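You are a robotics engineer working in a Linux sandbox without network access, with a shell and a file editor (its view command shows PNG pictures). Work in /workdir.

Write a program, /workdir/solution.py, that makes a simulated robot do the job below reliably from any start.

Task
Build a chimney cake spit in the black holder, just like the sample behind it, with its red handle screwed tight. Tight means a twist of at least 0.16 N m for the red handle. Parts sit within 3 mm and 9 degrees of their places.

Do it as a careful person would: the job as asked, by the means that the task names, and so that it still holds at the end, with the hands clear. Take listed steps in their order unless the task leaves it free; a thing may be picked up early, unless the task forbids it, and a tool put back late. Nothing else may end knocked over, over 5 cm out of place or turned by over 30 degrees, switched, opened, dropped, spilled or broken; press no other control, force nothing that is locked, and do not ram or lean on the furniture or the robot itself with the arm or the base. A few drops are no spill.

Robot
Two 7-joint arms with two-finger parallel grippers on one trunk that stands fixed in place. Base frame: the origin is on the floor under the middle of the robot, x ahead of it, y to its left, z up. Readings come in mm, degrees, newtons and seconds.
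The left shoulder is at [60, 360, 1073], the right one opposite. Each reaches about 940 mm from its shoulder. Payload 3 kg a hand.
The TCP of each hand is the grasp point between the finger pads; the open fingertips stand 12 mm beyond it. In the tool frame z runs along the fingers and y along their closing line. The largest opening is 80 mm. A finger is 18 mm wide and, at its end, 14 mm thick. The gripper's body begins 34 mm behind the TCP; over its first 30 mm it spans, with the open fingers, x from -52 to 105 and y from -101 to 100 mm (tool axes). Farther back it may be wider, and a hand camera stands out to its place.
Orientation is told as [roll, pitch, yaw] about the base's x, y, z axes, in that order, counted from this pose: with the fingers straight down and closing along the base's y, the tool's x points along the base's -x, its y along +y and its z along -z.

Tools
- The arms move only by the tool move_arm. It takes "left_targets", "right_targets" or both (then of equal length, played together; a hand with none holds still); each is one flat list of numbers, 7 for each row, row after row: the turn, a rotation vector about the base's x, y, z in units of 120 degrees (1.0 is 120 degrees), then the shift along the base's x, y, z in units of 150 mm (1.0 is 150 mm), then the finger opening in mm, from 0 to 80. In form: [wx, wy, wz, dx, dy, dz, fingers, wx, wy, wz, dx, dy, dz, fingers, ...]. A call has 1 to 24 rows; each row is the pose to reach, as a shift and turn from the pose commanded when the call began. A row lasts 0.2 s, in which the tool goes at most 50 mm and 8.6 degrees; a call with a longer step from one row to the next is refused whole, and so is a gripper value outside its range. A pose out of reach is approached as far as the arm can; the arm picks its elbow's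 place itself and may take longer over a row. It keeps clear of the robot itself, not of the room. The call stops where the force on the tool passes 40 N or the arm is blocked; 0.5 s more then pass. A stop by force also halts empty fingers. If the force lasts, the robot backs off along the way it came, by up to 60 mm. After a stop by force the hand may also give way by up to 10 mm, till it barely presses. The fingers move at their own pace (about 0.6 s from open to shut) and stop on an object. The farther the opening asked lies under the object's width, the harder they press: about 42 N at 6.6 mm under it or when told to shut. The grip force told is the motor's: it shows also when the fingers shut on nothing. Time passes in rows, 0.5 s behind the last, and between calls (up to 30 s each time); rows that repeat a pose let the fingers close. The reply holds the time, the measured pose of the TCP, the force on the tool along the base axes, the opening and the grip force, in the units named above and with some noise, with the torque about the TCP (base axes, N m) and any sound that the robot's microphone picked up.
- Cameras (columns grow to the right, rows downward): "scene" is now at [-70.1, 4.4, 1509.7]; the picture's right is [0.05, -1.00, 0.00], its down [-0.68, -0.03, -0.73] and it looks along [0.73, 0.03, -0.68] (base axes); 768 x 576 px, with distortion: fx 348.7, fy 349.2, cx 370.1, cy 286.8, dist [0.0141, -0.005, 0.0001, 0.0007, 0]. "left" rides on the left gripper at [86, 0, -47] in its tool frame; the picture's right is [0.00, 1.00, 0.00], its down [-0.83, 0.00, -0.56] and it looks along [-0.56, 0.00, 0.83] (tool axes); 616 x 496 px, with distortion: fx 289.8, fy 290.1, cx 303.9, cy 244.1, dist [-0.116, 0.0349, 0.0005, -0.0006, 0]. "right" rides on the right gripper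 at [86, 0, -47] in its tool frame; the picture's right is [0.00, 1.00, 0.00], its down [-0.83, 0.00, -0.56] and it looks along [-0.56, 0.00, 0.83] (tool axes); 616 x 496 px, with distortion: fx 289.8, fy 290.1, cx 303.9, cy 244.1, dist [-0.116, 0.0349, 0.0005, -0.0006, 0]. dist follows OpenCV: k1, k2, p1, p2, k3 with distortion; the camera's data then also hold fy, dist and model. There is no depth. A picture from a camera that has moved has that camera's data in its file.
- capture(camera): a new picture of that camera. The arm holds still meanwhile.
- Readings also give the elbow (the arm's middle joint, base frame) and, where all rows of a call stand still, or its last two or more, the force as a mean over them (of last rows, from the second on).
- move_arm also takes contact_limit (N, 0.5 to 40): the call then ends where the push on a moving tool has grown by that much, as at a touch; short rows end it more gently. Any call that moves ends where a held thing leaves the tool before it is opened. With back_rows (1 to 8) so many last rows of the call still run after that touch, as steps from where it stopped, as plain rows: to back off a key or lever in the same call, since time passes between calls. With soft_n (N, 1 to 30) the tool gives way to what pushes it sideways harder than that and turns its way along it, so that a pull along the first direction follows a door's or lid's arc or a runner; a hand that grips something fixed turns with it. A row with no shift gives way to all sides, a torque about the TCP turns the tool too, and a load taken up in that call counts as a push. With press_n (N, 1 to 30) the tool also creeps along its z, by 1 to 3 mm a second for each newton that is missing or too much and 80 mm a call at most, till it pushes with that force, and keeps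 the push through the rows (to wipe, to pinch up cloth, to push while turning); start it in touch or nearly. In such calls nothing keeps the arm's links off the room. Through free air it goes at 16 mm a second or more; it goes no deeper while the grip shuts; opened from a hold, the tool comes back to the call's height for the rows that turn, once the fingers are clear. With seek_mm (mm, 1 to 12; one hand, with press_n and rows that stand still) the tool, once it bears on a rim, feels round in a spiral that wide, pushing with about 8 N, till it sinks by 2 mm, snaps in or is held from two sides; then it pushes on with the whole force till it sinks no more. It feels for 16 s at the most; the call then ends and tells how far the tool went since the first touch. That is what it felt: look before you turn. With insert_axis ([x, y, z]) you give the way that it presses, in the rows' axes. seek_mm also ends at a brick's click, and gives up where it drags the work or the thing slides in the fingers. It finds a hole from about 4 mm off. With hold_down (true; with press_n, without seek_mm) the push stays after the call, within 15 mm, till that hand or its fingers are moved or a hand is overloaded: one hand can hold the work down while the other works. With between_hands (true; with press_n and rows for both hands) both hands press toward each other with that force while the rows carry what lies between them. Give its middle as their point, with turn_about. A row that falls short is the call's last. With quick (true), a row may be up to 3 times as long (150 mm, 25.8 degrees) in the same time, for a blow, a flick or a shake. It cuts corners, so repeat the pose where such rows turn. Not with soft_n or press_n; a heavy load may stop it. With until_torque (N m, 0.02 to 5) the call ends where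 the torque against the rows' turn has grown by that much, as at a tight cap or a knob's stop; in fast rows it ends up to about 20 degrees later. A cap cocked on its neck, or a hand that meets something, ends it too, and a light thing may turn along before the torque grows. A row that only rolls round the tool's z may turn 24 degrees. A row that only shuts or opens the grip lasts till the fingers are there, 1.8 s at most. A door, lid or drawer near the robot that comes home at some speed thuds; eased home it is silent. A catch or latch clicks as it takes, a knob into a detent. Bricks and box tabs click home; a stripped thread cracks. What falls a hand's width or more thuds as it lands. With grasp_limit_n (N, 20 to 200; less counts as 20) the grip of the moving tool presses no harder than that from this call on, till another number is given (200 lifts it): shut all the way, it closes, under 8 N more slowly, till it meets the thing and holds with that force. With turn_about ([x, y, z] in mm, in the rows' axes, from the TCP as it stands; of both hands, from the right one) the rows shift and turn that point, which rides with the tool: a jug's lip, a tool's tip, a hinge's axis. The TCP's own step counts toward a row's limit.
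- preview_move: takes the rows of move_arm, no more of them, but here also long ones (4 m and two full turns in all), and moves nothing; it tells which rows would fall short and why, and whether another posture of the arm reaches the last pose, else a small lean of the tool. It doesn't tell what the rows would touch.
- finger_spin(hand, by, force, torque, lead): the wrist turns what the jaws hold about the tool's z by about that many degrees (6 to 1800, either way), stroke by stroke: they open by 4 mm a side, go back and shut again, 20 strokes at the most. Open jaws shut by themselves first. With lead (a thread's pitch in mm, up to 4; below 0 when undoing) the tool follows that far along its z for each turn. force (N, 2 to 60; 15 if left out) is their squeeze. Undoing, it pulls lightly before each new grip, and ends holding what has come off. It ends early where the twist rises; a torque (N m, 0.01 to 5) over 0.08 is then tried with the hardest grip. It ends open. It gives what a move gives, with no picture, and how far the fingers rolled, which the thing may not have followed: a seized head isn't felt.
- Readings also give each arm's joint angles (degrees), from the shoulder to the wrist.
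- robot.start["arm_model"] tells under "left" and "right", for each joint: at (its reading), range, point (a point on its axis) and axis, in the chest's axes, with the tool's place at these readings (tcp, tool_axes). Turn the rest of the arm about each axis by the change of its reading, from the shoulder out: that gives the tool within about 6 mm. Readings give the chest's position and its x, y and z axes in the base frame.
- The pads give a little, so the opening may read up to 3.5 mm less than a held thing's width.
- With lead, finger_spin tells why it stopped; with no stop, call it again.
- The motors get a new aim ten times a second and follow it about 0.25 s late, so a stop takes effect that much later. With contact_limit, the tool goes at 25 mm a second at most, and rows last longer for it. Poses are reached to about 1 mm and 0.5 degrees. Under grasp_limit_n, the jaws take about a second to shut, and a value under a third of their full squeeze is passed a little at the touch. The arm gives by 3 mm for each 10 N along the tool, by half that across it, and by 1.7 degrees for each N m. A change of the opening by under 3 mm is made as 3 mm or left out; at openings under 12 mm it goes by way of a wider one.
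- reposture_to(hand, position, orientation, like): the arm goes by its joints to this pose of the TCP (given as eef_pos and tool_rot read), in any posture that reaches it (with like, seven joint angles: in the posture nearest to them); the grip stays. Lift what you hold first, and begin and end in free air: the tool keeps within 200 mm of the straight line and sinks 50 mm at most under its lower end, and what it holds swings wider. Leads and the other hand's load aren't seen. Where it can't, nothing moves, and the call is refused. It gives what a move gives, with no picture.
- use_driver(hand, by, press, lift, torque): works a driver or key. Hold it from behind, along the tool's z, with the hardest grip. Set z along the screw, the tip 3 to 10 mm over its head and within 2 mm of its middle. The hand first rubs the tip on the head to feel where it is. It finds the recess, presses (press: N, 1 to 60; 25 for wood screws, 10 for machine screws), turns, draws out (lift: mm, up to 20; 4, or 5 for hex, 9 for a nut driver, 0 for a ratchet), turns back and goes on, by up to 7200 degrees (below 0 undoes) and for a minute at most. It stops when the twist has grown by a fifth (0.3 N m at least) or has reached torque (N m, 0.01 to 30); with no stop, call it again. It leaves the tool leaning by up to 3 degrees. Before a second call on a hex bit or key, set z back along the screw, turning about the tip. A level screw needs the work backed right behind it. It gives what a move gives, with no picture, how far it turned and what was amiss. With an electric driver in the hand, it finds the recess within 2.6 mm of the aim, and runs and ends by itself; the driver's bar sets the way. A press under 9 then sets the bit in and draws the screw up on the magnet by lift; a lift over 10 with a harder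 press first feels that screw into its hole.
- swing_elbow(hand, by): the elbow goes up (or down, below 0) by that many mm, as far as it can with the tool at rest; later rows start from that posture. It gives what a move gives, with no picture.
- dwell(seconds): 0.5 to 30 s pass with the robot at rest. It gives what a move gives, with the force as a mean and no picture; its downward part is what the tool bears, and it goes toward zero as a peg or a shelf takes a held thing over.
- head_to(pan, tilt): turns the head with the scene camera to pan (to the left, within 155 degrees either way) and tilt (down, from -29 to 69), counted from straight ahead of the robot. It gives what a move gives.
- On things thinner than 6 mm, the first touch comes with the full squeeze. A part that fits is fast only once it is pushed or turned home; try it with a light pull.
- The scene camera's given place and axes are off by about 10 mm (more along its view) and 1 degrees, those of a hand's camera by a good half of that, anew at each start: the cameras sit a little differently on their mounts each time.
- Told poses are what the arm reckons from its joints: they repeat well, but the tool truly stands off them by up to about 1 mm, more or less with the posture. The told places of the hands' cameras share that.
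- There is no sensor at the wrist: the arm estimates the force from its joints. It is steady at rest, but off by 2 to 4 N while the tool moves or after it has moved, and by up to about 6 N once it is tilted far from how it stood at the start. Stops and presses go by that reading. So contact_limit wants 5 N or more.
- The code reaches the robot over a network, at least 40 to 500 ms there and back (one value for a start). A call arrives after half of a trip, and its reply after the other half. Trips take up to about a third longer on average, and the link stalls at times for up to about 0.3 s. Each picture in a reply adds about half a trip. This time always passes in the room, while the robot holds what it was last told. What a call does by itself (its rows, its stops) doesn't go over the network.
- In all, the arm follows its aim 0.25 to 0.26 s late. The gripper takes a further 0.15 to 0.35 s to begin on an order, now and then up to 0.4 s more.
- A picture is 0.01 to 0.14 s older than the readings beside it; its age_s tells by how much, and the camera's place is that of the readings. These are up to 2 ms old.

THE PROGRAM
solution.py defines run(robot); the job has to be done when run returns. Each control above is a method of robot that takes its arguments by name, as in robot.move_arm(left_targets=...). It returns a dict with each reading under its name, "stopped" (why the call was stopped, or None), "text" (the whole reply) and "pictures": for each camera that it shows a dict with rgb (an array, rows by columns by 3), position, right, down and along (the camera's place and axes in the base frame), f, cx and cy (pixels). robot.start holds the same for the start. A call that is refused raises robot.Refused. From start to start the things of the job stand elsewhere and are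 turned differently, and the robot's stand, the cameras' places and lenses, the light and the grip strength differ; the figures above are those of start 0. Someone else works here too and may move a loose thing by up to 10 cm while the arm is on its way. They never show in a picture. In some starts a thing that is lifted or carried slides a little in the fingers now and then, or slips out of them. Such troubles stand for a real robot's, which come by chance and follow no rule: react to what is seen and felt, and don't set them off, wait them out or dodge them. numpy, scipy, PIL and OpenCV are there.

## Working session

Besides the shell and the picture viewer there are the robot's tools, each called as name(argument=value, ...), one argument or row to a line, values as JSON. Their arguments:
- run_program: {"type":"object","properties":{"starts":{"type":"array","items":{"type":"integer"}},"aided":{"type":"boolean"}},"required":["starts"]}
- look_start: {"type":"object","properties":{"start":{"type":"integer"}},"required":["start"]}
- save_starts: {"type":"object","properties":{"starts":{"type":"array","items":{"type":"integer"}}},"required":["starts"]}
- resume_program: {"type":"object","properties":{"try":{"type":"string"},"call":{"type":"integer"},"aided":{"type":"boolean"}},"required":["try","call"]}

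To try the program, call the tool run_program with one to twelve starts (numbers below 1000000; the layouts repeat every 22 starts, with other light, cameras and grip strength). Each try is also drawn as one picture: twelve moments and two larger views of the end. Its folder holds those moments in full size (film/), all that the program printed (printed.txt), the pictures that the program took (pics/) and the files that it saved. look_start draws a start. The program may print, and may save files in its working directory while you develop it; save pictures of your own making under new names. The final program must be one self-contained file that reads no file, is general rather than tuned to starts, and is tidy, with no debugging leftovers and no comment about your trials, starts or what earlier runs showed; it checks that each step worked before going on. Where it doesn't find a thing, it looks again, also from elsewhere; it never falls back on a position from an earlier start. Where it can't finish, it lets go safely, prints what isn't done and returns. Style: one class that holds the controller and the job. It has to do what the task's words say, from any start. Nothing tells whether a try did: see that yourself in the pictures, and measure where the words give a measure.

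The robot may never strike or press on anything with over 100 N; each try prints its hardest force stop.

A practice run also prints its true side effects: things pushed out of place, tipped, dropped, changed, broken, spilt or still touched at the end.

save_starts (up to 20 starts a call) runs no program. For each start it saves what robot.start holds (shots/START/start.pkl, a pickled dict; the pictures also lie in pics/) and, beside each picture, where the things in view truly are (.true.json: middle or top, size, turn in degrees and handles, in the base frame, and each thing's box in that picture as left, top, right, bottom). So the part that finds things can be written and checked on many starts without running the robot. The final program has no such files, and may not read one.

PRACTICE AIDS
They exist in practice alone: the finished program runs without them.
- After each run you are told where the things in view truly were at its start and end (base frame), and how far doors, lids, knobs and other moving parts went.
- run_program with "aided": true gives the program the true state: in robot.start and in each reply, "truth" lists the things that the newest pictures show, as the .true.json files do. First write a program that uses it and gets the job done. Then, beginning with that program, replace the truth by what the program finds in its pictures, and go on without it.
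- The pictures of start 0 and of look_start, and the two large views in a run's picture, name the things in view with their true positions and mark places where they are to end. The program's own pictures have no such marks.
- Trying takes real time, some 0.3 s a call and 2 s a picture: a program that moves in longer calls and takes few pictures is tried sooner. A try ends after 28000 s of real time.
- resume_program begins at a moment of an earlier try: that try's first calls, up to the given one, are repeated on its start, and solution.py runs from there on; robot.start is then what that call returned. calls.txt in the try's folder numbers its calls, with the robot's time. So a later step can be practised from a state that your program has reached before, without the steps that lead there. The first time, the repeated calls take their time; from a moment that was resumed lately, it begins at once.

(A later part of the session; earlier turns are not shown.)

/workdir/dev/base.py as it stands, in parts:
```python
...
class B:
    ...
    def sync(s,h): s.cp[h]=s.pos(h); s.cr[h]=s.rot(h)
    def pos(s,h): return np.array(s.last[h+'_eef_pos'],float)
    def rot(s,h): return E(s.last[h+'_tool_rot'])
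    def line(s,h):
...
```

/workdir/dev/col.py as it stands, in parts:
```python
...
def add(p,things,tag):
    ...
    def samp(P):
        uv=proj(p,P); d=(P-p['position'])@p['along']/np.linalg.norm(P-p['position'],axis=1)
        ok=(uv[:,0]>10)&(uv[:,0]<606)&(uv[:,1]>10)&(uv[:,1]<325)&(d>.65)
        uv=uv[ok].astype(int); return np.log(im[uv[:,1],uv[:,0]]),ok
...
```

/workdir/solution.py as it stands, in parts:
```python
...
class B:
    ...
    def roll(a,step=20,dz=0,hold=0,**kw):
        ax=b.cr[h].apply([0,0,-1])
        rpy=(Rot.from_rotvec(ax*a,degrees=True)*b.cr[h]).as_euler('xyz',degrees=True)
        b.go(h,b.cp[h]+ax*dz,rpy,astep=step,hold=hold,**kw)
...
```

```bash
cd /workdir && cat > src/a_geo.py <<'E'
"""Builds the chimney cake spit in the black holder and screws its red handle tight.

Lengths are in mm, angles in degrees and forces in N. A pose is a 4 x 4 matrix, in the base frame
unless said otherwise. A thing's own frame lies in the middle of its underside, with z up its axis.
Things are found by matching the edges of their shapes to the hand cameras' pictures.
"""
import itertools
from types import SimpleNamespace as Record

import cv2
import numpy as np
from scipy.optimize import least_squares
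from scipy.spatial.transform import Rotation

UP = np.array([0.0, 0.0, 1.0])


# ------------------------------------------------------------------------------------------ poses

def pose(position=(0, 0, 0), turn=(0, 0, 0)):
    """The pose with this position and rotation vector."""
    matrix = np.eye(4)
    matrix[:3, :3] = cv2.Rodrigues(np.radians(np.asarray(turn, float)))[0]
    matrix[:3, 3] = position
    return matrix


def tool_pose(position, yaw, lean):
    """The tool with its fingers leaning from straight down toward the direction yaw."""
    return pose(position, yaw * UP) @ pose(turn=(0, 180 - lean, 0))


def shifted(matrix, shift):
    result = matrix.copy()
    result[:3, 3] += shift
    return result


def carried(matrix, points):
    """Points given in the frame of a pose, in the frame around it."""
    return np.asarray(points) @ matrix[:3, :3].T + matrix[:3, 3]


def within(matrix, points):
    """Points given in the frame around a pose, in its own."""
    return (np.asarray(points) - matrix[:3, 3]) @ matrix[:3, :3]


def unit(vectors):
    return vectors / (np.linalg.norm(vectors, axis=-1, keepdims=True) + 1e-12)


def heading(yaw):
    return np.array([np.cos(np.radians(yaw)), np.sin(np.radians(yaw)), 0.0])


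def bearing(vector):
    return np.degrees(np.arctan2(vector[1], vector[0]))


def wrapped(angle, period=360):
    return (angle + period / 2) % period - period / 2


def difference(start, end):
    """The shift and the rotation vector that lead from one pose to another."""
    turn = Rotation.from_matrix(end[:3, :3] @ start[:3, :3].T).as_rotvec(degrees=True)
    return end[:3, 3] - start[:3, 3], turn


def steps(start, end, step, turn_step):
    """Evenly spaced poses on the straight way from start (left out) to end."""
    shift, turn = difference(start, end)
    count = int(np.ceil(max(np.linalg.norm(shift) / step, np.linalg.norm(turn) / turn_step, 1)))
    way = []
    for share in np.arange(1, count + 1) / count:
        between = pose(start[:3, 3] + share * shift, share * turn)
        between[:3, :3] = between[:3, :3] @ start[:3, :3]
        way.append(between)
    return way


def lattice(*axes):
    return np.stack(np.meshgrid(*axes, indexing="ij"), -1).reshape(-1, len(axes)).astype(float)


# ----------------------------------------------------------------------------------------- shapes

def polygon(radii, angles):
    return np.reshape(radii, (-1, 1)) * np.c_[np.cos(np.radians(angles)), np.sin(np.radians(angles))]


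ROUND = polygon(1.0, np.arange(0, 360, 6))
SQUARE = polygon(2 ** 0.5, np.arange(45, 360, 90))
TEETH = polygon(np.tile([24, 27.3, 27.3, 24], 20), lattice(range(0, 360, 18), (-6.5, -2.5, 2.5, 6.5)).sum(1))


def solid(outline, profile, place=(0, 0, 0)):
    """An outline swept along z; profile lists its (scale, height) from the bottom up.

    Each edge of the mesh is kept as its two ends and the normals of its two faces.
    """
    scale, height = np.array([(0, profile[0][1]), *profile, (0, profile[-1][1])], float).T
    rings = np.dstack([np.outer(scale, outline[:, 0]), np.outer(scale, outline[:, 1]),
                       np.outer(height, np.ones(len(outline)))]) + place
    ahead = np.roll(rings, -1, 1)
    normals = unit(np.cross(ahead[1:] - rings[:-1], rings[1:] - ahead[:-1]))
    rims = np.stack([rings[1:-1], ahead[1:-1], normals[:-1], normals[1:]], 2)
    ribs = np.stack([rings[:-1], rings[1:], np.roll(normals, 1, 1), normals], 2)[1:-1]
    border = np.linspace(outline, np.roll(outline, -1, 0), 20, endpoint=False).reshape(-1, 2)
    radii = np.interp(np.arange(360), bearing(border.T), np.hypot(*border.T), period=360)
    return Record(edges=np.vstack([rims.reshape(-1, 4, 3), ribs.reshape(-1, 4, 3)]), radii=radii,
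                  scale=scale[1:-1], height=height[1:-1], place=np.array(place, float))


def mark(outline, scale, height):
    """The mouth of a hole in a top face."""
    flat = solid(outline, [(scale, height - 0.1), (scale, height)])
    flat.edges = flat.edges[(flat.edges[:, :2, 2] == height).all(1)]
    flat.edges[:, 2] = -UP
    return flat


def shape(name, colour, core, symmetry, *solids):
    """A thing made of solids. core: radius, bottom and top of a cylinder that shows its colour.
    symmetry: the turn about its axis after which it looks the same (0 for any)."""
    radius, bottom, top = core
    ring = polygon(radius, np.arange(0, 360, 30))
    return Record(name=name, colour=colour, symmetry=symmetry, solids=solids,
                  core=np.c_[ring, np.tile(np.linspace(bottom, top, 3), 4)],
                  edges=np.vstack([part.edges for part in solids]),
                  height=max(part.height[-1] + part.place[2] for part in solids))


BORE = 5.4
COG_PROFILES = [(TEETH, [(1, 0), (1, 10)]), (ROUND, [(12.5, 10), (12.5, 18)])]
ROLLER_PROFILE = [(23.8, 0), (25, 1.2), (25, 60.8), (23.8, 62)]
DISC_PROFILE = [(29, 0), (29, 3), (12.5, 3), (12.5, 14)]
HANDLE_PROFILE = [(12, 0), (12, 16), (11.3, 16), (13.3, 22), (14.7, 35), (14.9, 50), (14.7, 65), (12.5, 73), (9, 75)]

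COG = shape("brass cog", "brass", (17, 4, 10), 90, solid(*COG_PROFILES[0]), solid(*COG_PROFILES[1]), mark(SQUARE, BORE, 18))
ROLLER = shape("wooden roller", "wood", (18, 6, 58), 90, solid(ROUND, ROLLER_PROFILE), mark(SQUARE, BORE, 62))
DISC = shape("guard disc", "steel", (22, 1, 3), 90, solid(ROUND, DISC_PROFILE), mark(SQUARE, BORE, 14))
HANDLE = shape("red handle", "red", (8, 26, 68), 0, solid(ROUND, HANDLE_PROFILE))
SPINDLE = shape("square spindle", "steel", (9, 26, 29), 90,
                solid(SQUARE, [(5, 0), (5, 194), (3.1, 199)]), solid(ROUND, [(13, 25), (13, 30)]),
                solid(ROUND, [(3.8, 199), (3.8, 215)]))
BLOCK = shape("spindle block", "wood", (33, 10, 29), 90, solid(SQUARE, [(40, 0), (40, 30)]))
HOLDER = shape("black holder", "black", (17, 5, 32), 180,
               solid(SQUARE, [(22, 4), (22, 34)]), mark(SQUARE, 5.5, 34),
               solid(SQUARE * (30, 40), [(1, 0), (1, 4)]), solid(SQUARE * (12, 62), [(1, 0), (1, 3)]),
               *[solid(ROUND, [(4.7, 3), (4.7, 5.5)], (0, y, 0)) for y in (-52, 52)])


def inside(form, points):
    """Which points lie within the shape, clear of its surface."""
    result = np.zeros(len(points), bool)
    for part in form.solids:
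        x, y, z = (points - part.place).T
        near = np.flatnonzero((z > part.height[0] + 0.2) & (z < part.height[-1] - 0.2))
        limit = part.radii[np.rint(bearing((x[near], y[near]))).astype(int) % 360]
        result[near] |= np.hypot(x[near], y[near]) < limit * np.interp(z[near], part.height, part.scale) - 0.3
    return result


def contour(form, eye, count):
    """Points on the edges that an eye sees, with the edges' directions; all in the shape's frame."""
    start, end, first, second = form.edges.transpose(1, 0, 2)
    sight = unit(eye - start)
    faces_first, faces_second = (first * sight).sum(1) > 0, (second * sight).sum(1) > 0
    bend = (first * second).sum(1)
    drawn = np.where(bend < -0.99, faces_second, (faces_first != faces_second) | (faces_first & (bend < 0.75)))
    start, run = start[drawn], (end - start)[drawn]
    lengths = np.linalg.norm(run, axis=1)
    spots = (np.arange(count) + 0.5) / count * lengths.sum()
    index = np.searchsorted(lengths.cumsum(), spots)
    points = start[index] + run[index] * ((lengths.cumsum()[index] - spots) / lengths[index])[:, None]
    rays = points[:, None] + unit(eye - points)[:, None] * np.geomspace(0.8, 70, 14)[:, None]
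    seen = ~inside(form, rays.reshape(-1, 3)).reshape(count, -1).any(1)
    return points[seen], unit(run[index][seen])

E
cat > src/b_vis.py <<'E'

# ----------------------------------------------------------------------------------------- vision

# Ranges of log(red / green), log(green / blue) and log(green), each counted from the table's own.
COLOURS = {
    "brass": ((0.0, 0.9, -1.2), (0.7, 9, 9)),
    "wood": ((0.2, 0.3, -1.0), (0.65, 1.3, 9)),
    "red": ((0.7, -9, -9), (9, 9, 9)),
    "black": ((-9, -9, -9), (0.45, 0.7, -0.45)),
    "steel": ((0.03, 0.0, -0.7), (0.3, 0.4, 9)),
}
MOUNT_SPREAD = np.array([6, 6, 6, 0.7, 0.7, 0.7, 0.5])


def make_view(picture, mount, gap):
    """A hand camera's picture, made ready for matching.

    mount is the camera's correction: shift, turn and percent of focal length.
    """
    left, _, right = np.linalg.svd(np.column_stack([picture[axis] for axis in ("right", "down", "along")]))
    told = pose(picture["position"])
    told[:3, :3] = left @ right
    rgb = np.asarray(picture["rgb"], np.float32)
    view = Record(told=told, mount=mount, image=cv2.GaussianBlur(rgb, (0, 0), 0.7),
                  focal=np.array([picture["f"], picture.get("fy", picture["f"])]),
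                  centre=np.array([picture["cx"], picture["cy"]]), dist=picture.get("dist", np.zeros(5)))
    view.free = np.zeros(rgb.shape[:2], np.float32)
    view.free[3:-3, 3:-3] = 1
    if gap is not None:
        for side in (-1, 1):
            finger = np.vstack([lattice((-11, 11), (gap / 2 - 3, gap / 2 + 15), (15, -10)),
                                lattice((-15, 15), (gap / 2 + 3, gap / 2 + 45), (-34,))]) * (1, side, 1)
            outline = project(view, carried(told @ np.linalg.inv(CAMERA_IN_TOOL), finger))
            cv2.fillConvexPoly(view.free, cv2.convexHull(outline.astype(np.int32)), 0)
    return view


CAMERA_IN_TOOL = np.array([[0, -0.827, -0.562, 86], [1, 0, 0, 0], [0, -0.562, 0.827, -47], [0, 0, 0, 1]])


def camera_pose(view):
    return view.told @ pose(view.mount[:3], view.mount[3:6])


def project(view, points):
    """Pixels of points in the base frame; far outside the picture for those behind the camera."""
    local = within(camera_pose(view), points)
    depth = np.maximum(local[..., 2], 0.3 * np.hypot(local[..., 0], local[..., 1]) + 1e-6)
    x, y = local[..., 0] / depth, local[..., 1] / depth
    k1, k2, p1, p2, k3 = view.dist
    square = x * x + y * y
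    radial = 1 + square * (k1 + square * (k2 + square * k3))
    bent = np.stack([x * radial + 2 * p1 * x * y + p2 * (square + 2 * x * x),
                     y * radial + 2 * p2 * x * y + p1 * (square + 2 * y * y)], -1)
    return bent * view.focal * (1 + view.mount[6] / 100) + view.centre


def sample(image, pixels):
    """The image's values at a two-dimensional array of pixels; 0 outside it."""
    return cv2.remap(image, pixels.astype(np.float32), None, cv2.INTER_LINEAR)


def projected_edges(view, points, directions):
    """Pixels of edge points, and the normals of the edges in the picture."""
    pixels = project(view, points)
    along = unit(project(view, points + 0.1 * directions) - pixels)
    return pixels, along[..., ::-1] * (1, -1)


def tints(rgb):
    red, green, blue = np.moveaxis(np.log(rgb + 4), -1, 0)
    return np.stack([red - green, green - blue, green], -1)


def colour_map(view, colour):
    """1 where the picture has that colour, else 0."""
    low, high = COLOURS[colour]
    tint = tints(view.image) - view.table_tint
    return ((tint > low) & (tint < high)).all(2) * view.free


def edge_map(view, blur):
    """For each pixel cos and sin of twice the gradient's angle, faded where the gradient is weak."""
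    if blur not in view.edge_maps:
        smooth = np.log(cv2.GaussianBlur(view.image, (0, 0), blur) + 40)
        gx, gy = (cv2.Sobel(smooth, cv2.CV_32F, *order, scale=1 / 8) for order in ((1, 0), (0, 1)))
        xx, yy, xy = (gx * gx).sum(2), (gy * gy).sum(2), (gx * gy).sum(2)
        weight = view.free / (xx + yy + (0.06 / (1 + blur)) ** 2)
        view.edge_maps[blur] = np.dstack([(xx - yy) * weight, 2 * xy * weight])
    return view.edge_maps[blur]


def edge_scores(view, form, place, shifts, blur, count=150):
    """How well the picture shows the shape's edges (up to 1), for each shift from that pose."""
    points, directions = contour(form, within(place, camera_pose(view)[:3, 3]), count)
    points = carried(place, points)
    nx, ny = projected_edges(view, points, directions @ place[:3, :3].T)[1].T
    found = sample(edge_map(view, blur), project(view, points + np.asarray(shifts)[:, None]))
    return (found * np.c_[nx * nx - ny * ny, 2 * nx * ny]).sum(2).mean(1)


def likeness(view, form, place):
    return edge_scores(view, form, place, [(0, 0, 0)], 0.5, 400)[0]


def colour_share(view, form, place):
    return sample(colour_map(view, form.colour), project(view, carried(place, form.core))[None]).mean()


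def match_edges(view, form, place, reach):
    """Pairs points on the shape's edges with the picture's edges within reach pixels of them."""
    points, directions = contour(form, within(place, camera_pose(view)[:3, 3]), 500)
    pixels, normals = projected_edges(view, carried(place, points), directions @ place[:3, :3].T)
    offsets = np.arange(-reach - 1, reach + 1.01, 0.5)
    across = pixels[:, None] + offsets[:, None] * normals[:, None]
    along = (normals[:, ::-1] * (1, -1))[:, None]
    profile = sum(sample(view.image, across + side * along) for side in (-1, 0, 1)) / 3
    slope = np.linalg.norm(profile[:, 2:] - profile[:, :-2], axis=2)
    before, middle, after = slope[:, :-2], slope[:, 1:-1], slope[:, 2:]
    contrast = middle / (profile[:, 2:-2].mean(2) + 40)
    merit = np.where((middle >= before) & (middle > after) & (contrast > 0.03), contrast / (contrast + 0.1), 0)
    best = np.arange(len(points)), (merit * np.exp(-(offsets[2:-2] / reach) ** 2)).argmax(1)
    fine = 0.25 * (after - before)[best] / np.maximum((2 * middle - before - after)[best], 1e-6)
    found = pixels + (offsets[2:-2][best[1]] + fine)[:, None] * normals
    good = (merit[best] > 0) & (sample(view.free, across).min(1) > 0.99)
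    return Record(view=view, points=points[good], pixels=found[good], normals=(normals * merit[best][:, None] ** 0.5)[good])


def misfit(matches, place):
    return np.concatenate([((project(m.view, carried(place, m.points)) - m.pixels) * m.normals).sum(1) for m in matches])


def fit(views, form, place, spread, frame=None, reaches=(5, 3, 2, 2), mount=None):
    """The pose near this one that fits the pictures best.

    spread tells how far it may be expected to shift along and turn about the axes of frame (its own,
    if none is given). With mount, that camera correction is fitted along, in place.
    """
    frame = place if frame is None else frame
    rest = np.linalg.inv(frame) @ place
    spread = np.r_[spread, MOUNT_SPREAD * (mount is not None)]
    loose = np.eye(13)[spread > 0] * spread

    def placed(values):
        change = values @ loose
        if mount is not None:
            mount[:] = change[6:]
        return frame @ pose(change[:3], change[3:6]) @ rest

    def errors(values, matches, scale):
        off = misfit(matches, placed(values)) / scale
        return np.r_[np.sign(off) * np.sqrt(np.log1p(off * off)), values]

    values = np.zeros(len(loose))
    for reach in reaches:
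        matches = [match_edges(view, form, placed(values), reach) for view in views]
        values = least_squares(errors, values, args=(matches, reach / 3), xtol=1e-3, ftol=1e-4).x
    return placed(values)


def search(view, form, rests, spots, most=3):
    """Poses where the picture may show the shape, the best first, each with its likeness.

    rests are the poses that it can have at the origin; they are tried at each of the spots.
    """
    colours = colour_map(view, form.colour)
    middle = carried(rests[0], form.core.mean(0))
    trials = []
    for rest in rests:
        core = carried(rest, form.core)
        if not trials or rest[2, 2] < 0.9:
            shares = np.concatenate([sample(colours, project(view, core + chunk[:, None])).mean(1)
                                     for chunk in np.array_split(spots, len(spots) // 20000 + 1)])
            likely = spots[shares > 0.6]
            cells = np.unique(likely // 70, axis=0, return_inverse=True)[1].ravel()
        for cell in np.unique(cells):
            group = likely[cells == cell]
            scores = edge_scores(view, form, shifted(rest, group.mean(0)), group - group.mean(0), 1.2)
            trials.append((scores.max(), shifted(rest, group[scores.argmax()])))
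    found = []
    for _, place in sorted(trials, key=lambda trial: -trial[0]):
        if len(found) < most and all(np.linalg.norm(place[:3, 3] - other[:3, 3]) > 30 for _, other in found):
            place = fit([view], form, place, (4, 4, 0, 0, 0, 10), pose(place[:3, 3]), (3, 2))
            found.append((likeness(view, form, place), place))
    return sorted(found, key=lambda trial: -trial[0])

E
cat > dev/lib.py <<'E'
import pickle,time,sys,glob,json
exec(open('/workdir/src/a_geo.py').read()+open('/workdir/src/b_vis.py').read())
np.set_printoptions(precision=2,suppress=True,linewidth=170)
def mk(pic,mount=None,gap=80,tint=None):
    v=make_view(pic,np.zeros(7) if mount is None else mount,gap); v.edge_maps={}
    if tint is None:
        px=project(v,lattice(range(580,950,10),range(-350,350,10),[740]))[None]
        tint=np.median(tints(sample(v.image,px)[sample(v.free,px)>.99]),0)
    v.table_tint=tint; v.rgb=pic['rgb']
    return v
def draw(v,items,sc=1,crop=None):
    im=cv2.resize(np.ascontiguousarray(v.rgb[...,::-1]),None,fx=sc,fy=sc,interpolation=cv2.INTER_CUBIC)
    e=cv2.resize(cv2.Canny((v.free*255).astype(np.uint8),50,100),None,fx=sc,fy=sc,interpolation=0); im[e>0]=(255,0,0)
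    for form,pl in items:
        P,_=contour(form,within(pl,camera_pose(v)[:3,3]),500)
        uv=(project(v,carried(pl,P))+.5)*sc-.5
        for u in np.rint(uv).astype(int):
            if 0<=u[0]<im.shape[1] and 0<=u[1]<im.shape[0]: im[u[1],u[0]]=(255,0,255) if form.colour!='red' else (0,255,0)
    if crop:
        c=(uv.min(0)+uv.max(0))/2; im=cv2.getRectSubPix(im,(crop,crop),tuple(np.rint(c)+.5*(crop%2==0)))
    return im
def sheet(ims,cols,f='/workdir/dev/a.png'):
    ims=list(ims)
    while len(ims)%cols: ims.append(ims[0]*0)
    cv2.imwrite(f,np.vstack([np.hstack(ims[i:i+cols]) for i in range(0,len(ims),cols)]))
FORMS={f.name:f for f in (COG,ROLLER,DISC,HANDLE,SPINDLE,BLOCK,HOLDER)}
E
cat > dev/t1.py <<'E'
exec(open('dev/lib.py').read())
spots=lattice(np.arange(540,1050,3),np.arange(-450,450,3),[740])
ims=[];M={}
for s in (0,6,15,18):
    S=pickle.load(open(f'runs/010_start{s}/shots.pkl','rb'))
    for h in('left','right'):
        mount=np.zeros(7)
        o=[mk(x['pic'],mount) for x in S if x['cam']==h and x['tag']=='over'][0]
        t=time.time()
        F=search(o,HOLDER,[pose(turn=a*UP) for a in range(-90,90,10)],spots)
        print(s,h,[(round(a,2),b[:2,3].round(),round(bearing(b[:,0]))) for a,b in F],round(time.time()-t,1))
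        V=[mk(x['pic'],mount,tint=o.table_tint) for x in S if x['cam']==h and x['tag'] in('over','holder')]
        t=time.time()
        H=fit(V,HOLDER,F[0][1],(10,10,5,0,0,5),reaches=(20,14,10,7,5,3,2,2),mount=mount)
        print('   ',H[:3,3],round(bearing(H[:,0]),2),mount,np.array([likeness(v,HOLDER,H) for v in V]),round(time.time()-t,1))
        ims.append(draw(V[3],[(HOLDER,H)],1,420))
        M[s,h]=mount
sheet(ims,4); pickle.dump(M,open('dev/mounts.pkl','wb'))
E
python3 dev/t1.py
```

```text
0 left [(np.float64(0.73), array([777.,  -1.]), 0), (np.float64(0.11), array([794., 183.]), -10), (np.float64(0.08), array([766.,  36.]), -72)] 0.5
    [770.35   0.34 739.95] 0.35 [-0.21 -0.05 -8.91  0.65  0.41  0.29 -0.04] [0.72 0.78 0.79 0.76 0.73 0.69] 0.7
0 right [(np.float64(0.69), array([773.,   2.]), 0)] 0.4
    [770.33  -0.5  740.26] 0.01 [-6.39 -3.91 -1.66 -0.44  0.51 -0.38  0.24] [0.69 0.72 0.72 0.64 0.6  0.62] 0.7
6 left [(np.float64(0.68), array([766.,  -4.]), -1), (np.float64(0.07), array([771.,  42.]), 71)] 0.3
    [769.86  -0.1  739.44] 0.35 [ 0.02  1.71  5.46  0.2   0.33 -0.96  0.03] [0.69 0.79 0.78 0.71 0.66 0.65] 0.5
6 right [(np.float64(0.67), array([768.,   9.]), 0), (np.float64(0.04), array([757., -39.]), -66)] 0.3
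    [769.97  -0.22 739.79] -0.04 [-3.83  2.74  4.52  0.18 -0.42 -0.    0.2 ] [0.7  0.81 0.79 0.73 0.66 0.69] 0.8
15 left [(np.float64(0.7), array([779.,   9.]), 0), (np.float64(0.15), array([764.,  54.]), -1), (np.float64(0.09), array([781., -20.]), -71)] 0.4
    [769.84  -0.13 740.7 ] 0.33 [-4.86 -3.12 -9.04  0.7  -0.41 -0.45  0.49] [0.68 0.79 0.77 0.72 0.69 0.7 ] 0.9
15 right [(np.float64(0.69), array([763.,   2.]), 0)] 0.3
    [769.7   -0.09 740.2 ] -0.09 [-2.02  3.75 -0.56 -0.1  -0.15  0.3   0.33] [0.68 0.71 0.72 0.63 0.63 0.63] 0.5
18 left [(np.float64(0.62), array([774.,  -5.]), -1), (np.float64(0.15), array([761.,  40.]), -11), (np.float64(0.1), array([1041.,  366.]), 11)] 0.4
    [770.34  -0.05 740.29] 0.06 [  2.69  -2.28 -15.05   0.31   0.9   -0.46  -0.02] [0.64 0.7  0.7  0.63 0.56 0.66] 0.6
18 right [(np.float64(0.61), array([768.,   4.]), 0), (np.float64(0.08), array([774., -36.]), -75)] 0.4
    [769.98  -0.23 740.07] -0.38 [-6.57 -2.13  0.8  -0.21  0.26  0.74  0.09] [0.6  0.69 0.64 0.61 0.59 0.55] 0.6
```

View /workdir/dev/a.png

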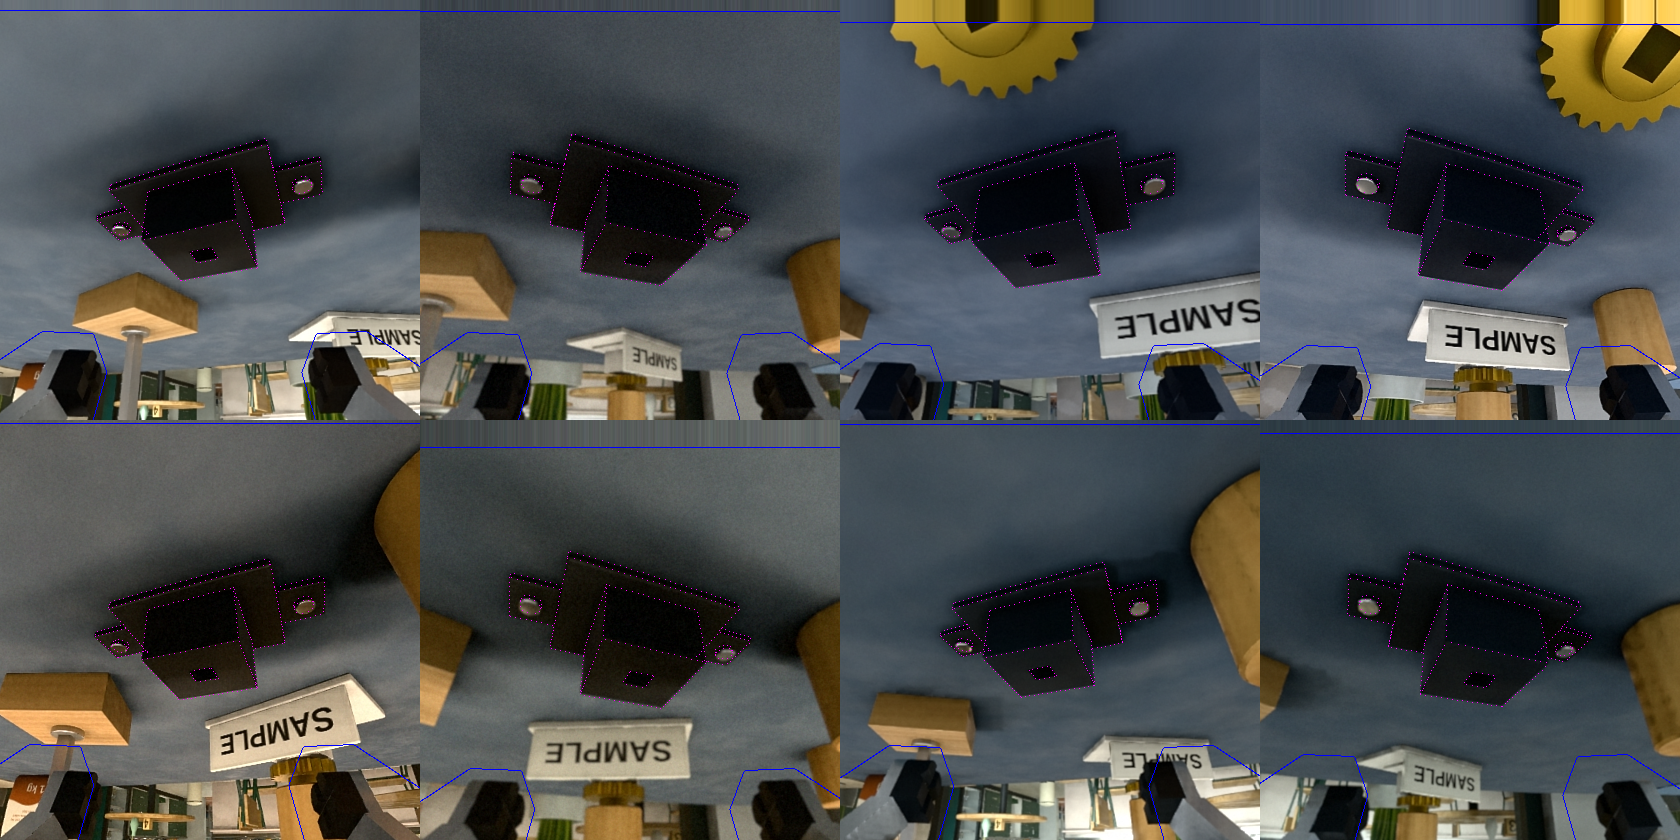

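```bash
cd /workdir && cat > dev/t2.py <<'E'
exec(open('dev/lib.py').read())
spots=lattice(np.arange(540,1050,3),np.arange(-450,450,3),[740])
ims=[];M=pickle.load(open('dev/mounts.pkl','rb'))
for s in (0,6,15,18):
    S=pickle.load(open(f'runs/010_start{s}/shots.pkl','rb'))
    for h in('left','right'):
        x=[x for x in S if x['cam']==h and x['tag']=='over'][0]
        o=mk(x['pic'],M[s,h]); out=''; t=time.time()
        for f in (COG,ROLLER,DISC,HANDLE,BLOCK):
            F=search(o,f,[pose(turn=a*UP) for a in range(0,max(f.symmetry,1),10)],spots,4)
            T=np.array([t['centre'][:2] for t in x['truth'] if t['name']==f.name.replace('spindle block','square spindle')]+[[0,0]])
            out+=' | '+f.name[:3]+' '+' '.join('%.2f(%.0f)'%(a,np.linalg.norm(T-b[:2,3],axis=1).min()) for a,b in F)
        print(s,h[0],out,round(time.time()-t,1)); out=''
        for x in S:
            if x['cam']==h and x['tag'] in FORMS:
                f=FORMS[x['tag']]; v=mk(x['pic'],M[s,h],tint=o.table_tint)
                T=min([t for t in x['truth'] if t['name']==f.name],key=lambda t:np.linalg.norm(np.array(t['centre'][:2])-x['read'][h+'_eef_pos'][:2]))
                F=search(v,f,[pose(turn=a*UP) for a in range(0,max(f.symmetry,1),10)],lattice(np.arange(-20,20,1.5),np.arange(-20,20,1.5),[0])+[*T['centre'][:2],740],1)
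                a,b=F[0]; c=fit([v],f,b,(3,3,3,0,0,5))
                out+=' | %s %.2f %.1f %.1f y%.0f z%.1f'%(f.name[:3],a,*(b[:2,3]-T['centre'][:2]),wrapped(bearing(b[:,0])-T['yaw'],90)*(f.symmetry>0),c[2,3]-740)
                if s in(6,15) and x['read'][h+'_tool_rot'][1]<-2: ims.append(draw(v,[(f,b)],2.5,400))
        print('     ',out)
sheet(ims,4)
E
python3 dev/t2.py
```

```text
0 l  | bra 0.23(1) | woo 0.91(1) 0.90(2) 0.30(247) 0.17(37) | gua 0.73(2) 0.71(2) 0.26(172) 0.24(357) | red  | spi 0.79(2) 0.28(327) 0.24(268) 0.24(40) 1.5
       | bra 0.37 -0.9 -0.0 y1 z4.7 | bra 0.46 -1.1 0.4 y1 z3.7 | woo 0.85 -0.6 0.5 y4 z0.8 | woo 0.85 -0.4 0.3 y5 z0.6 | woo 0.86 -0.8 1.3 y3 z1.1 | woo 0.83 -0.7 0.6 y2 z0.7 | gua 0.82 -0.4 1.0 y-1 z0.3 | gua 0.81 -0.4 0.6 y3 z0.7
0 r  | bra 0.21(1) 0.08(188) -0.06(99) | woo 0.86(1) 0.69(1) 0.30(252) 0.02(301) | gua 0.69(2) 0.65(1) 0.21(206) 0.15(369) | red 0.82(2) | spi 0.82(1) 0.30(270) 0.30(348) 0.23(38) 1.6
       | gua 0.76 1.0 -0.9 y6 z0.9 | gua 0.81 1.0 -0.7 y-6 z1.6 | red 0.75 0.3 -0.3 y0 z1.6 | red 0.76 0.3 -0.3 y0 z1.8
6 l  | bra 0.23(1) 0.00(303) | woo 0.88(3) 0.84(2) 0.39(212) 0.33(138) | gua 0.83(2) 0.71(1) 0.35(371) 0.29(200) | red  | spi 0.80(1) 0.31(368) 0.31(528) 0.26(34) 1.8
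       | bra 0.40 -1.1 -0.2 y0 z4.1 | bra 0.47 -0.8 -0.3 y0 z3.2 | woo 0.82 -0.8 -0.3 y-9 z0.9 | woo 0.80 -0.6 -0.2 y0 z0.6 | woo 0.82 -0.7 -0.1 y1 z1.2 | woo 0.82 -0.6 -0.2 y1 z0.3 | gua 0.79 -1.0 -0.0 y-0 z0.3 | gua 0.81 -1.2 0.1 y-2 z0.5
6 r  | bra 0.25(1) -0.05(277) | woo 0.87(1) 0.30(384) 0.13(382) | gua 0.77(0) 0.32(238) 0.30(320) 0.19(320) | red 0.84(1) | spi 0.85(1) 0.33(403) 0.23(433) 1.5
       | gua 0.83 0.3 0.3 y1 z0.5 | gua 0.80 0.1 0.4 y4 z0.6 | red 0.81 0.3 -0.5 y0 z-1.7 | red 0.84 -0.3 -0.1 y0 z0.5
15 l  | bra 0.27(1) 0.04(354) -0.02(117) | woo 0.91(0) 0.87(3) 0.34(294) 0.30(216) | gua 0.79(2) 0.73(1) 0.29(180) 0.27(275) | red 0.85(3) 0.08(433) | spi 0.81(1) 0.32(416) 0.26(259) 0.09(250) 1.7
       | bra 0.36 -0.7 -0.0 y0 z5.0 | bra 0.40 -0.4 -0.3 y0 z4.8 | woo 0.84 -0.3 -0.0 y2 z1.4 | woo 0.79 -0.1 0.2 y11 z1.4 | gua 0.80 0.3 0.3 y-1 z0.7 | gua 0.80 0.4 0.3 y4 z1.6
15 r  | bra 0.25(0) 0.14(371) 0.13(124) -0.01(335) | woo 0.86(1) 0.84(1) 0.33(263) 0.14(47) | gua 0.80(1) 0.60(2) 0.29(333) 0.25(206) | red 0.82(0) | spi 0.76(1) 0.31(258) 0.22(435) 0.14(465) 1.6
       | gua 0.72 -0.1 0.3 y5 z0.6 | gua 0.69 -0.5 0.6 y6 z1.8 | red 0.79 0.1 0.1 y0 z-1.1 | red 0.80 -0.1 0.1 y0 z6.0
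18 l  | bra 0.21(0) | woo 0.87(0) 0.84(2) 0.38(243) 0.24(288) | gua 0.72(1) 0.72(1) 0.31(410) 0.28(165) | red -0.03(336) | spi 0.82(1) 0.33(285) 0.31(31) 0.27(460) 1.4
       | bra 0.32 0.4 0.0 y-18 z5.9 | bra 0.40 0.4 -0.2 y-18 z4.7 | woo 0.84 -0.2 0.2 y-2 z1.9 | woo 0.84 -0.1 0.0 y8 z1.9 | gua 0.85 0.4 -0.5 y2 z1.1 | gua 0.84 0.8 -0.5 y8 z1.8
18 r  | bra 0.18(313) 0.10(12) | woo 0.82(1) 0.79(4) 0.25(272) 0.16(47) | gua 0.80(1) 0.27(396) 0.25(400) 0.15(368) | red 0.74(1) | spi 0.80(2) 0.29(282) 0.24(524) 0.19(504) 1.6
       | gua 0.83 -0.4 -0.7 y3 z0.6 | gua 0.85 -0.0 -0.5 y-2 z1.2 | red 0.77 -0.9 0.1 y-0 z3.7 | red 0.80 -0.3 0.6 y-0 z3.1
```

View /workdir/dev/a.png

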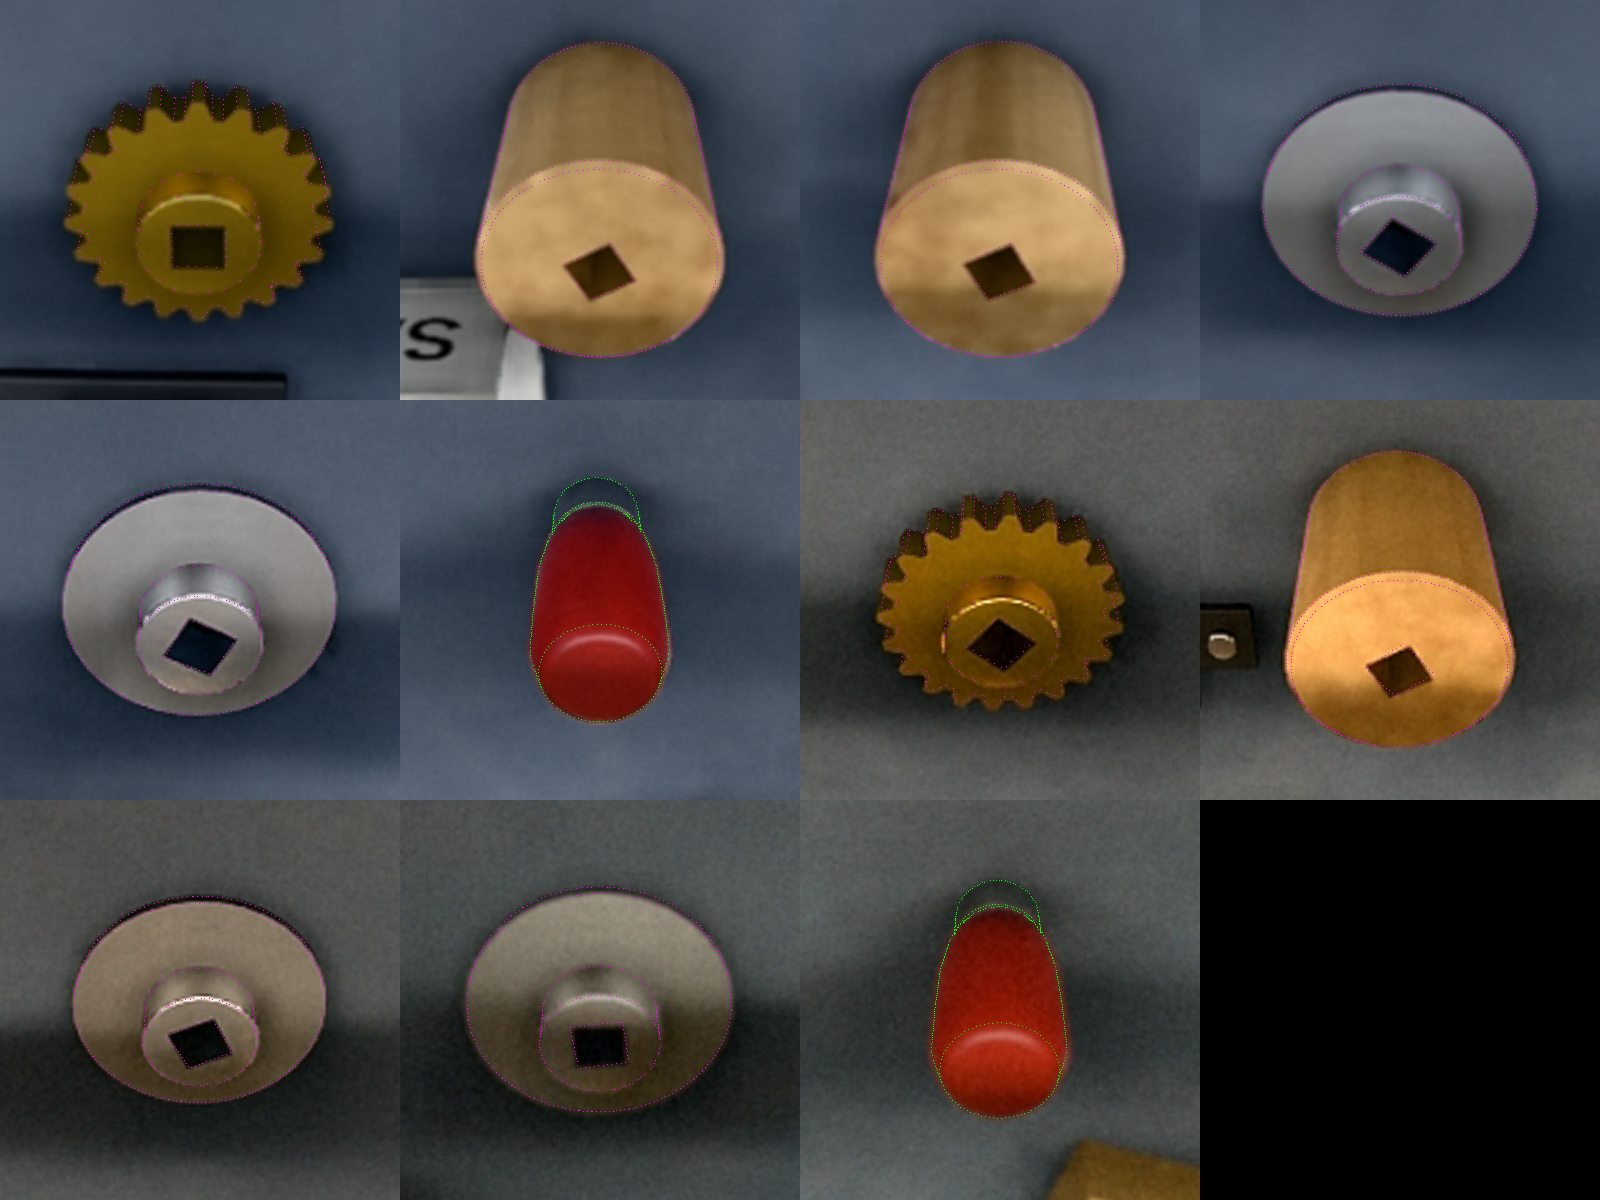

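```bash
cd /workdir && cat > dev/t3.py <<'E'
exec(open('dev/lib.py').read())
M=pickle.load(open('dev/mounts.pkl','rb'));ims=[]
for s in (0,6):
    S=pickle.load(open(f'runs/010_start{s}/shots.pkl','rb'))
    x=[x for x in S if x['tag']=='brass cog'][1]; v=mk(x['pic'],M[s,'left'])
    T=[t for t in x['truth'] if t['name']=='brass cog'][0]
    hub=shape('h','brass',(1,1,1),90,*COG.solids[1:])
    p=fit([v],hub,pose([*T['centre'][:2],740],T['yaw']*UP),(2,2,0,0,0,3))
    a=np.arange(0,360,.25); r=np.arange(20,31,.05)
    P=np.dstack([np.outer(r,np.cos(np.radians(a))),np.outer(r,np.sin(np.radians(a))),np.full((len(r),len(a)),10.)])
    im=sample(v.rgb,project(v,carried(p,P))).copy()
    im[::20,::6]=(255,0,0); im[::6,::72]=(0,255,0); ims.append(im[...,::-1])
sheet(ims,1)
E
python3 dev/t3.py
```

```text
(no output)
```

View /workdir/dev/a.png

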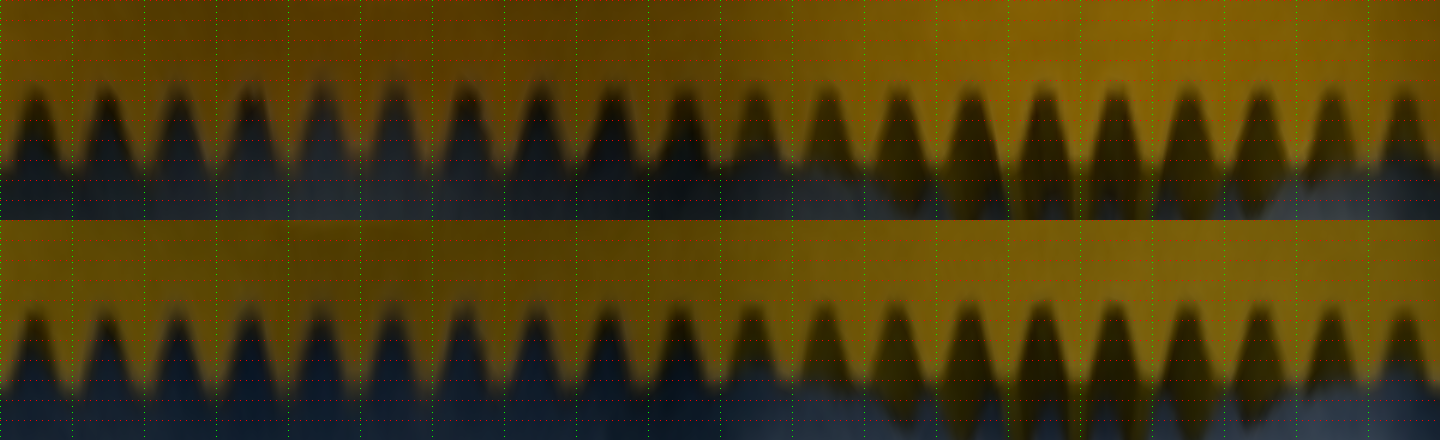

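```bash
cd /workdir && sed -i 's/\[24, 27.3, 27.3, 24\]/[24, 28, 28, 24]/; s/(-6.5, -2.5, 2.5, 6.5)/(-7, -2.2, 2.2, 7)/' src/a_geo.py && python3 - <<'E'
import re
s=open('/workdir/src/b_vis.py').read()
s=s.replace("""    profile = sum(sample(view.image, across + side * along) for side in (-1, 0, 1)) / 3
    slope = np.linalg.norm(profile[:, 2:] - profile[:, :-2], axis=2)
""","""    profile = sum(sample(view.light, across + side * along) for side in (-1, 0, 1)) / 3
    slope = np.linalg.norm(profile[:, 2:] - profile[:, :-2], axis=2)
""").replace("contrast = middle / (profile[:, 2:-2].mean(2) + 40)","contrast = middle / GAMMA / (profile[:, 2:-2].mean(2) + (40/255)**GAMMA)")
s=s.replace("image=cv2.GaussianBlur(rgb, (0, 0), 0.7),","image=cv2.GaussianBlur(rgb, (0, 0), 0.7),\n                  light=cv2.GaussianBlur((rgb / 255) ** GAMMA, (0, 0), 0.7),")
s=s.replace("MOUNT_SPREAD = np.array([6, 6, 6, 0.7, 0.7, 0.7, 0.5])","MOUNT_SPREAD = np.array([4, 4, 8, 0.6, 0.6, 0.6, 0.3])\nGAMMA = 2.2")
open('/workdir/src/b_vis.py','w').write(s)
E
cat > dev/t4.py <<'E'
exec(open('dev/lib.py').read())
import collections
D={s:pickle.load(open(f'runs/010_start{s}/shots.pkl','rb')) for s in (0,6,15,18)}
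for GAMMA in (1,1.6,2.2):
  R=collections.defaultdict(list);M={}
  for s,S in D.items():
    for h in('left','right'):
        mount=np.zeros(7)
        V=[mk(x['pic'],mount) for x in S if x['cam']==h and x['tag'] in('over','holder')]
        H=fit(V,HOLDER,pose([773,3,740]),(10,10,5,0,0,5),reaches=(20,14,10,7,5,3,2,2),mount=mount); M[s,h]=mount
        R['holder'].append([*(H[:3,3]-[770,0,740]),mount[6],np.median(abs(misfit([match_edges(v,HOLDER,H,2) for v in V],H)))])
        for x in S:
            if x['cam']==h and x['tag'] in FORMS:
                f=FORMS[x['tag']]; v=mk(x['pic'],mount)
                T=min([t for t in x['truth'] if t['name']==f.name],key=lambda t:np.linalg.norm(np.array(t['centre'][:2])-x['read'][h+'_eef_pos'][:2]))
                b=fit([v],f,pose([*T['centre'][:2],H[2,3]],T['yaw']*UP),(3,3,0,0,0,0)); c=fit([v],f,b,(3,3,3,0,0,0))
                bore=shape('b','',(1,1,1),90,f.solids[-1])
                d=max((b@pose(turn=a*UP) for a in range(2,90,5)),key=lambda p:likeness(v,bore,p)); d=fit([v],bore,d,(1,1,0,0,0,10),reaches=(2,2))
                R[f.name].append([*(b[:2,3]-T['centre'][:2]),c[2,3]-H[2,3],wrapped(bearing(d[:,0])-T['yaw'],90),likeness(v,f,b)])
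  print(GAMMA)
  for k,v in R.items(): print('  ',k,np.mean(v,0),np.std(v,0))
pickle.dump(M,open('dev/mounts.pkl','wb'))
E
python3 dev/t4.py
```

```text
1
   holder [ 0.04 -0.12  0.09  0.14  0.35] [0.24 0.22 0.36 0.13 0.03]
   brass cog [-0.25 -0.09  1.52  0.44  0.44] [0.54 0.15 0.39 0.57 0.05]
   wooden roller [-0.46  0.19  1.1   0.58  0.83] [0.18 0.44 0.38 0.41 0.02]
   guard disc [-0.1  -0.02  0.87  0.27  0.8 ] [0.45 0.54 0.39 0.57 0.04]
   red handle [-0.17 -0.05  1.68  3.34  0.79] [ 0.26  0.31  2.3  23.23  0.03]
1.6
   holder [ 0.06 -0.13  0.17  0.25  0.35] [0.25 0.23 0.37 0.13 0.02]
   brass cog [-0.22 -0.09  1.24  0.42  0.45] [0.55 0.12 0.28 0.55 0.06]
   wooden roller [-0.43  0.18  0.33  0.58  0.83] [0.19 0.42 0.3  0.41 0.02]
   guard disc [-0.12 -0.02  0.24  0.32  0.8 ] [0.45 0.53 0.48 0.58 0.04]
   red handle [-0.08 -0.02  1.69  8.97  0.79] [ 0.16  0.34  0.92 20.11  0.02]
2.2
   holder [ 0.07 -0.15  0.27  0.33  0.35] [0.24 0.22 0.42 0.14 0.02]
   brass cog [-0.18 -0.1   0.69  0.31  0.45] [0.55 0.11 0.45 0.49 0.06]
   wooden roller [-0.39  0.16 -0.39  0.58  0.84] [0.19 0.42 0.44 0.41 0.02]
   guard disc [-0.11 -0.01 -0.35  0.37  0.8 ] [0.46 0.52 0.62 0.67 0.04]
   red handle [-0.01  0.01  1.51 -0.57  0.79] [ 0.26  0.33  0.53 28.66  0.02]
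```

```bash
cd /workdir && grep -h "" runs/013_start0/solution.py | sed -n '/^def run/,$p'; grep -rh "commanded\|fall short\|leaves\|left the" runs/*/printed.txt | cut -c1-330 | sort | uniq | head -8; ls runs/013_start0/film | head -20
```

```text
def run(robot):
    b=B(robot)
    h='left'
    b.go(h,[700,0,830]); b.go(h,[660,80,950],[0,-25,0],grasp_limit_n=200)
    for h,name,c,yaw,th,gz,op,seat in(('left','wooden roller',[776,144],-16,35,54,75,797),('left','guard disc',[708,265],-36,20,17.5,45,859),('left','wooden roller',[803,225],-34,35,54,75,873),('right','guard disc',[723,-177],49,20,17.5,45,935)):
        o=[0,-th,yaw]; sg=1 if h=='left' else -1
        if h=='right': b.go('left',[450,480,1050],[0,0,0])
        b.go(h,[*c,900],o,grip=op)
        b.go(h,[*c,740+gz+40],o,hold=3); b.cap(h,'pre')
        b.go(h,[*c,740+gz],o,step=4,contact_limit=7)
        b.go(h,grip=0,grasp_limit_n=200); b.cap(h,'grip'); b.tr(name,b.pos(h))
        b.go(h,[*c,900],o)
        b.go(h,[730,100*sg,990+gz],o); b.cap(h,'held'); b.tr(name,b.pos(h))
        o=[0,-th,0]
        b.go(h,[770,0,990+gz],o,hold=3); b.cap(h,'above'); t=b.tr(name,b.pos(h))
        P=np.array([1540-t['centre'][0],-t['centre'][1],0]); gz=b.pos(h)[2]-t['foot_top_z'][0]
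        b.go(h,P+Z*(968+gz),o,hold=3)
        b.go(h,P+Z*max(950,seat+gz),o,step=4,contact_limit=7); b.cap(h,'on'); b.tr(name,b.pos(h))
        if b.last['stopped']: break
        if seat<900:
            piv=b.pos(h)-Z*(8 if op<50 else 0); arm=b.pos(h)-piv
            b.go(h,piv+E([0,th-58,0]).apply(arm),[0,-58,0],astep=3,grasp_limit_n=20); b.tr(name,b.pos(h));b.tr('square spindle')
            P=b.cp[h]*[1,1,0]
            b.go(h,P+Z*(seat+gz-8),step=5,contact_limit=8);b.tr(name,b.pos(h))
        b.cap(h,'low')
        b.go(h,grip=80,hold=3);b.tr(name,b.pos(h))
        b.go(h,b.pos(h)+[-70,0,20]); b.cap(h,'back')
        b.go(h,[660,80*sg,980],[0,-25,0])
    b.save()
Mz 0.01 25.2 36.9 -69.0 950.0 -87.0 stopped in row 6 (right hand): the torque grew by the amount asked; the commanded pose is now the measured one 
left -> [755.6  25.  881.1] [0, -10, -80] at [751.0, 97.5, 919.0] [-1.2, -13.5, -81.8] F [-0.4, 2.9, -0.8] M [-0.4, -0.01, 0.1] gap 80.0 0.1 stopped in row 4 (left hand): the force on the tool passed its limit at 48 N (the readings are from after the stop) (hand on the other arm); the commanded pose is now the measured one 35.9
r [759.7   0.  878.9] err [-0.3  0.1 10. ] [-0.   0.  -0.3] F [-2.1, 1.3, -0.4] M [-0.24, -0.2, 0.06] gap 10.0 42.4 stopped in row 4 (right hand): the force on the tool changed by as much as was asked; the commanded pose now lies on the row's line, as far along as the tool got 49.5 
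r [760.   0. 865.] err [ 0.2  0.3 24. ] [ 0.1 -0.1 -0. ] F [-1.4, -1.3, 0.6] M [-0.1, -0.04, 0.23] gap 10.0 42.1 stopped in row 10 (right hand): the force on the tool changed by as much as was asked; the commanded pose now lies on the row's line, as far along as the tool got 30.8 
r [770.   0. 858.] err [-0.1  0.1  6. ] [0.1 0.1 0.3] F [-1.6, 1.0, 1.6] M [-0.27, 0.07, -0.06] gap 10.0 41.8 stopped in row 15 (right hand): the force on the tool changed by as much as was asked; the commanded pose now lies on the row's line, as far along as the tool got 34.4 
right hand would fall short: row 1 (row 1: the arm is stretched; short by 31.0 mm and 0.0 degrees; no clear posture reaches the last pose from here; it does with the tool turned by [13.0, -27.0, 0.0] degrees about the base axes)
stopped in row 6 (right hand): the force on the tool changed by as much as was asked (hand on the other arm); the commanded pose now lies on the row's line, as far along as the tool got
00_58s.png
01_70s.png
02_75s.png
03_86s.png
04_101s.png
05_115s.png
06_121s.png
07_137s.png
08_153s.png
09_172s.png
10_181s.png
11_194s.png
```

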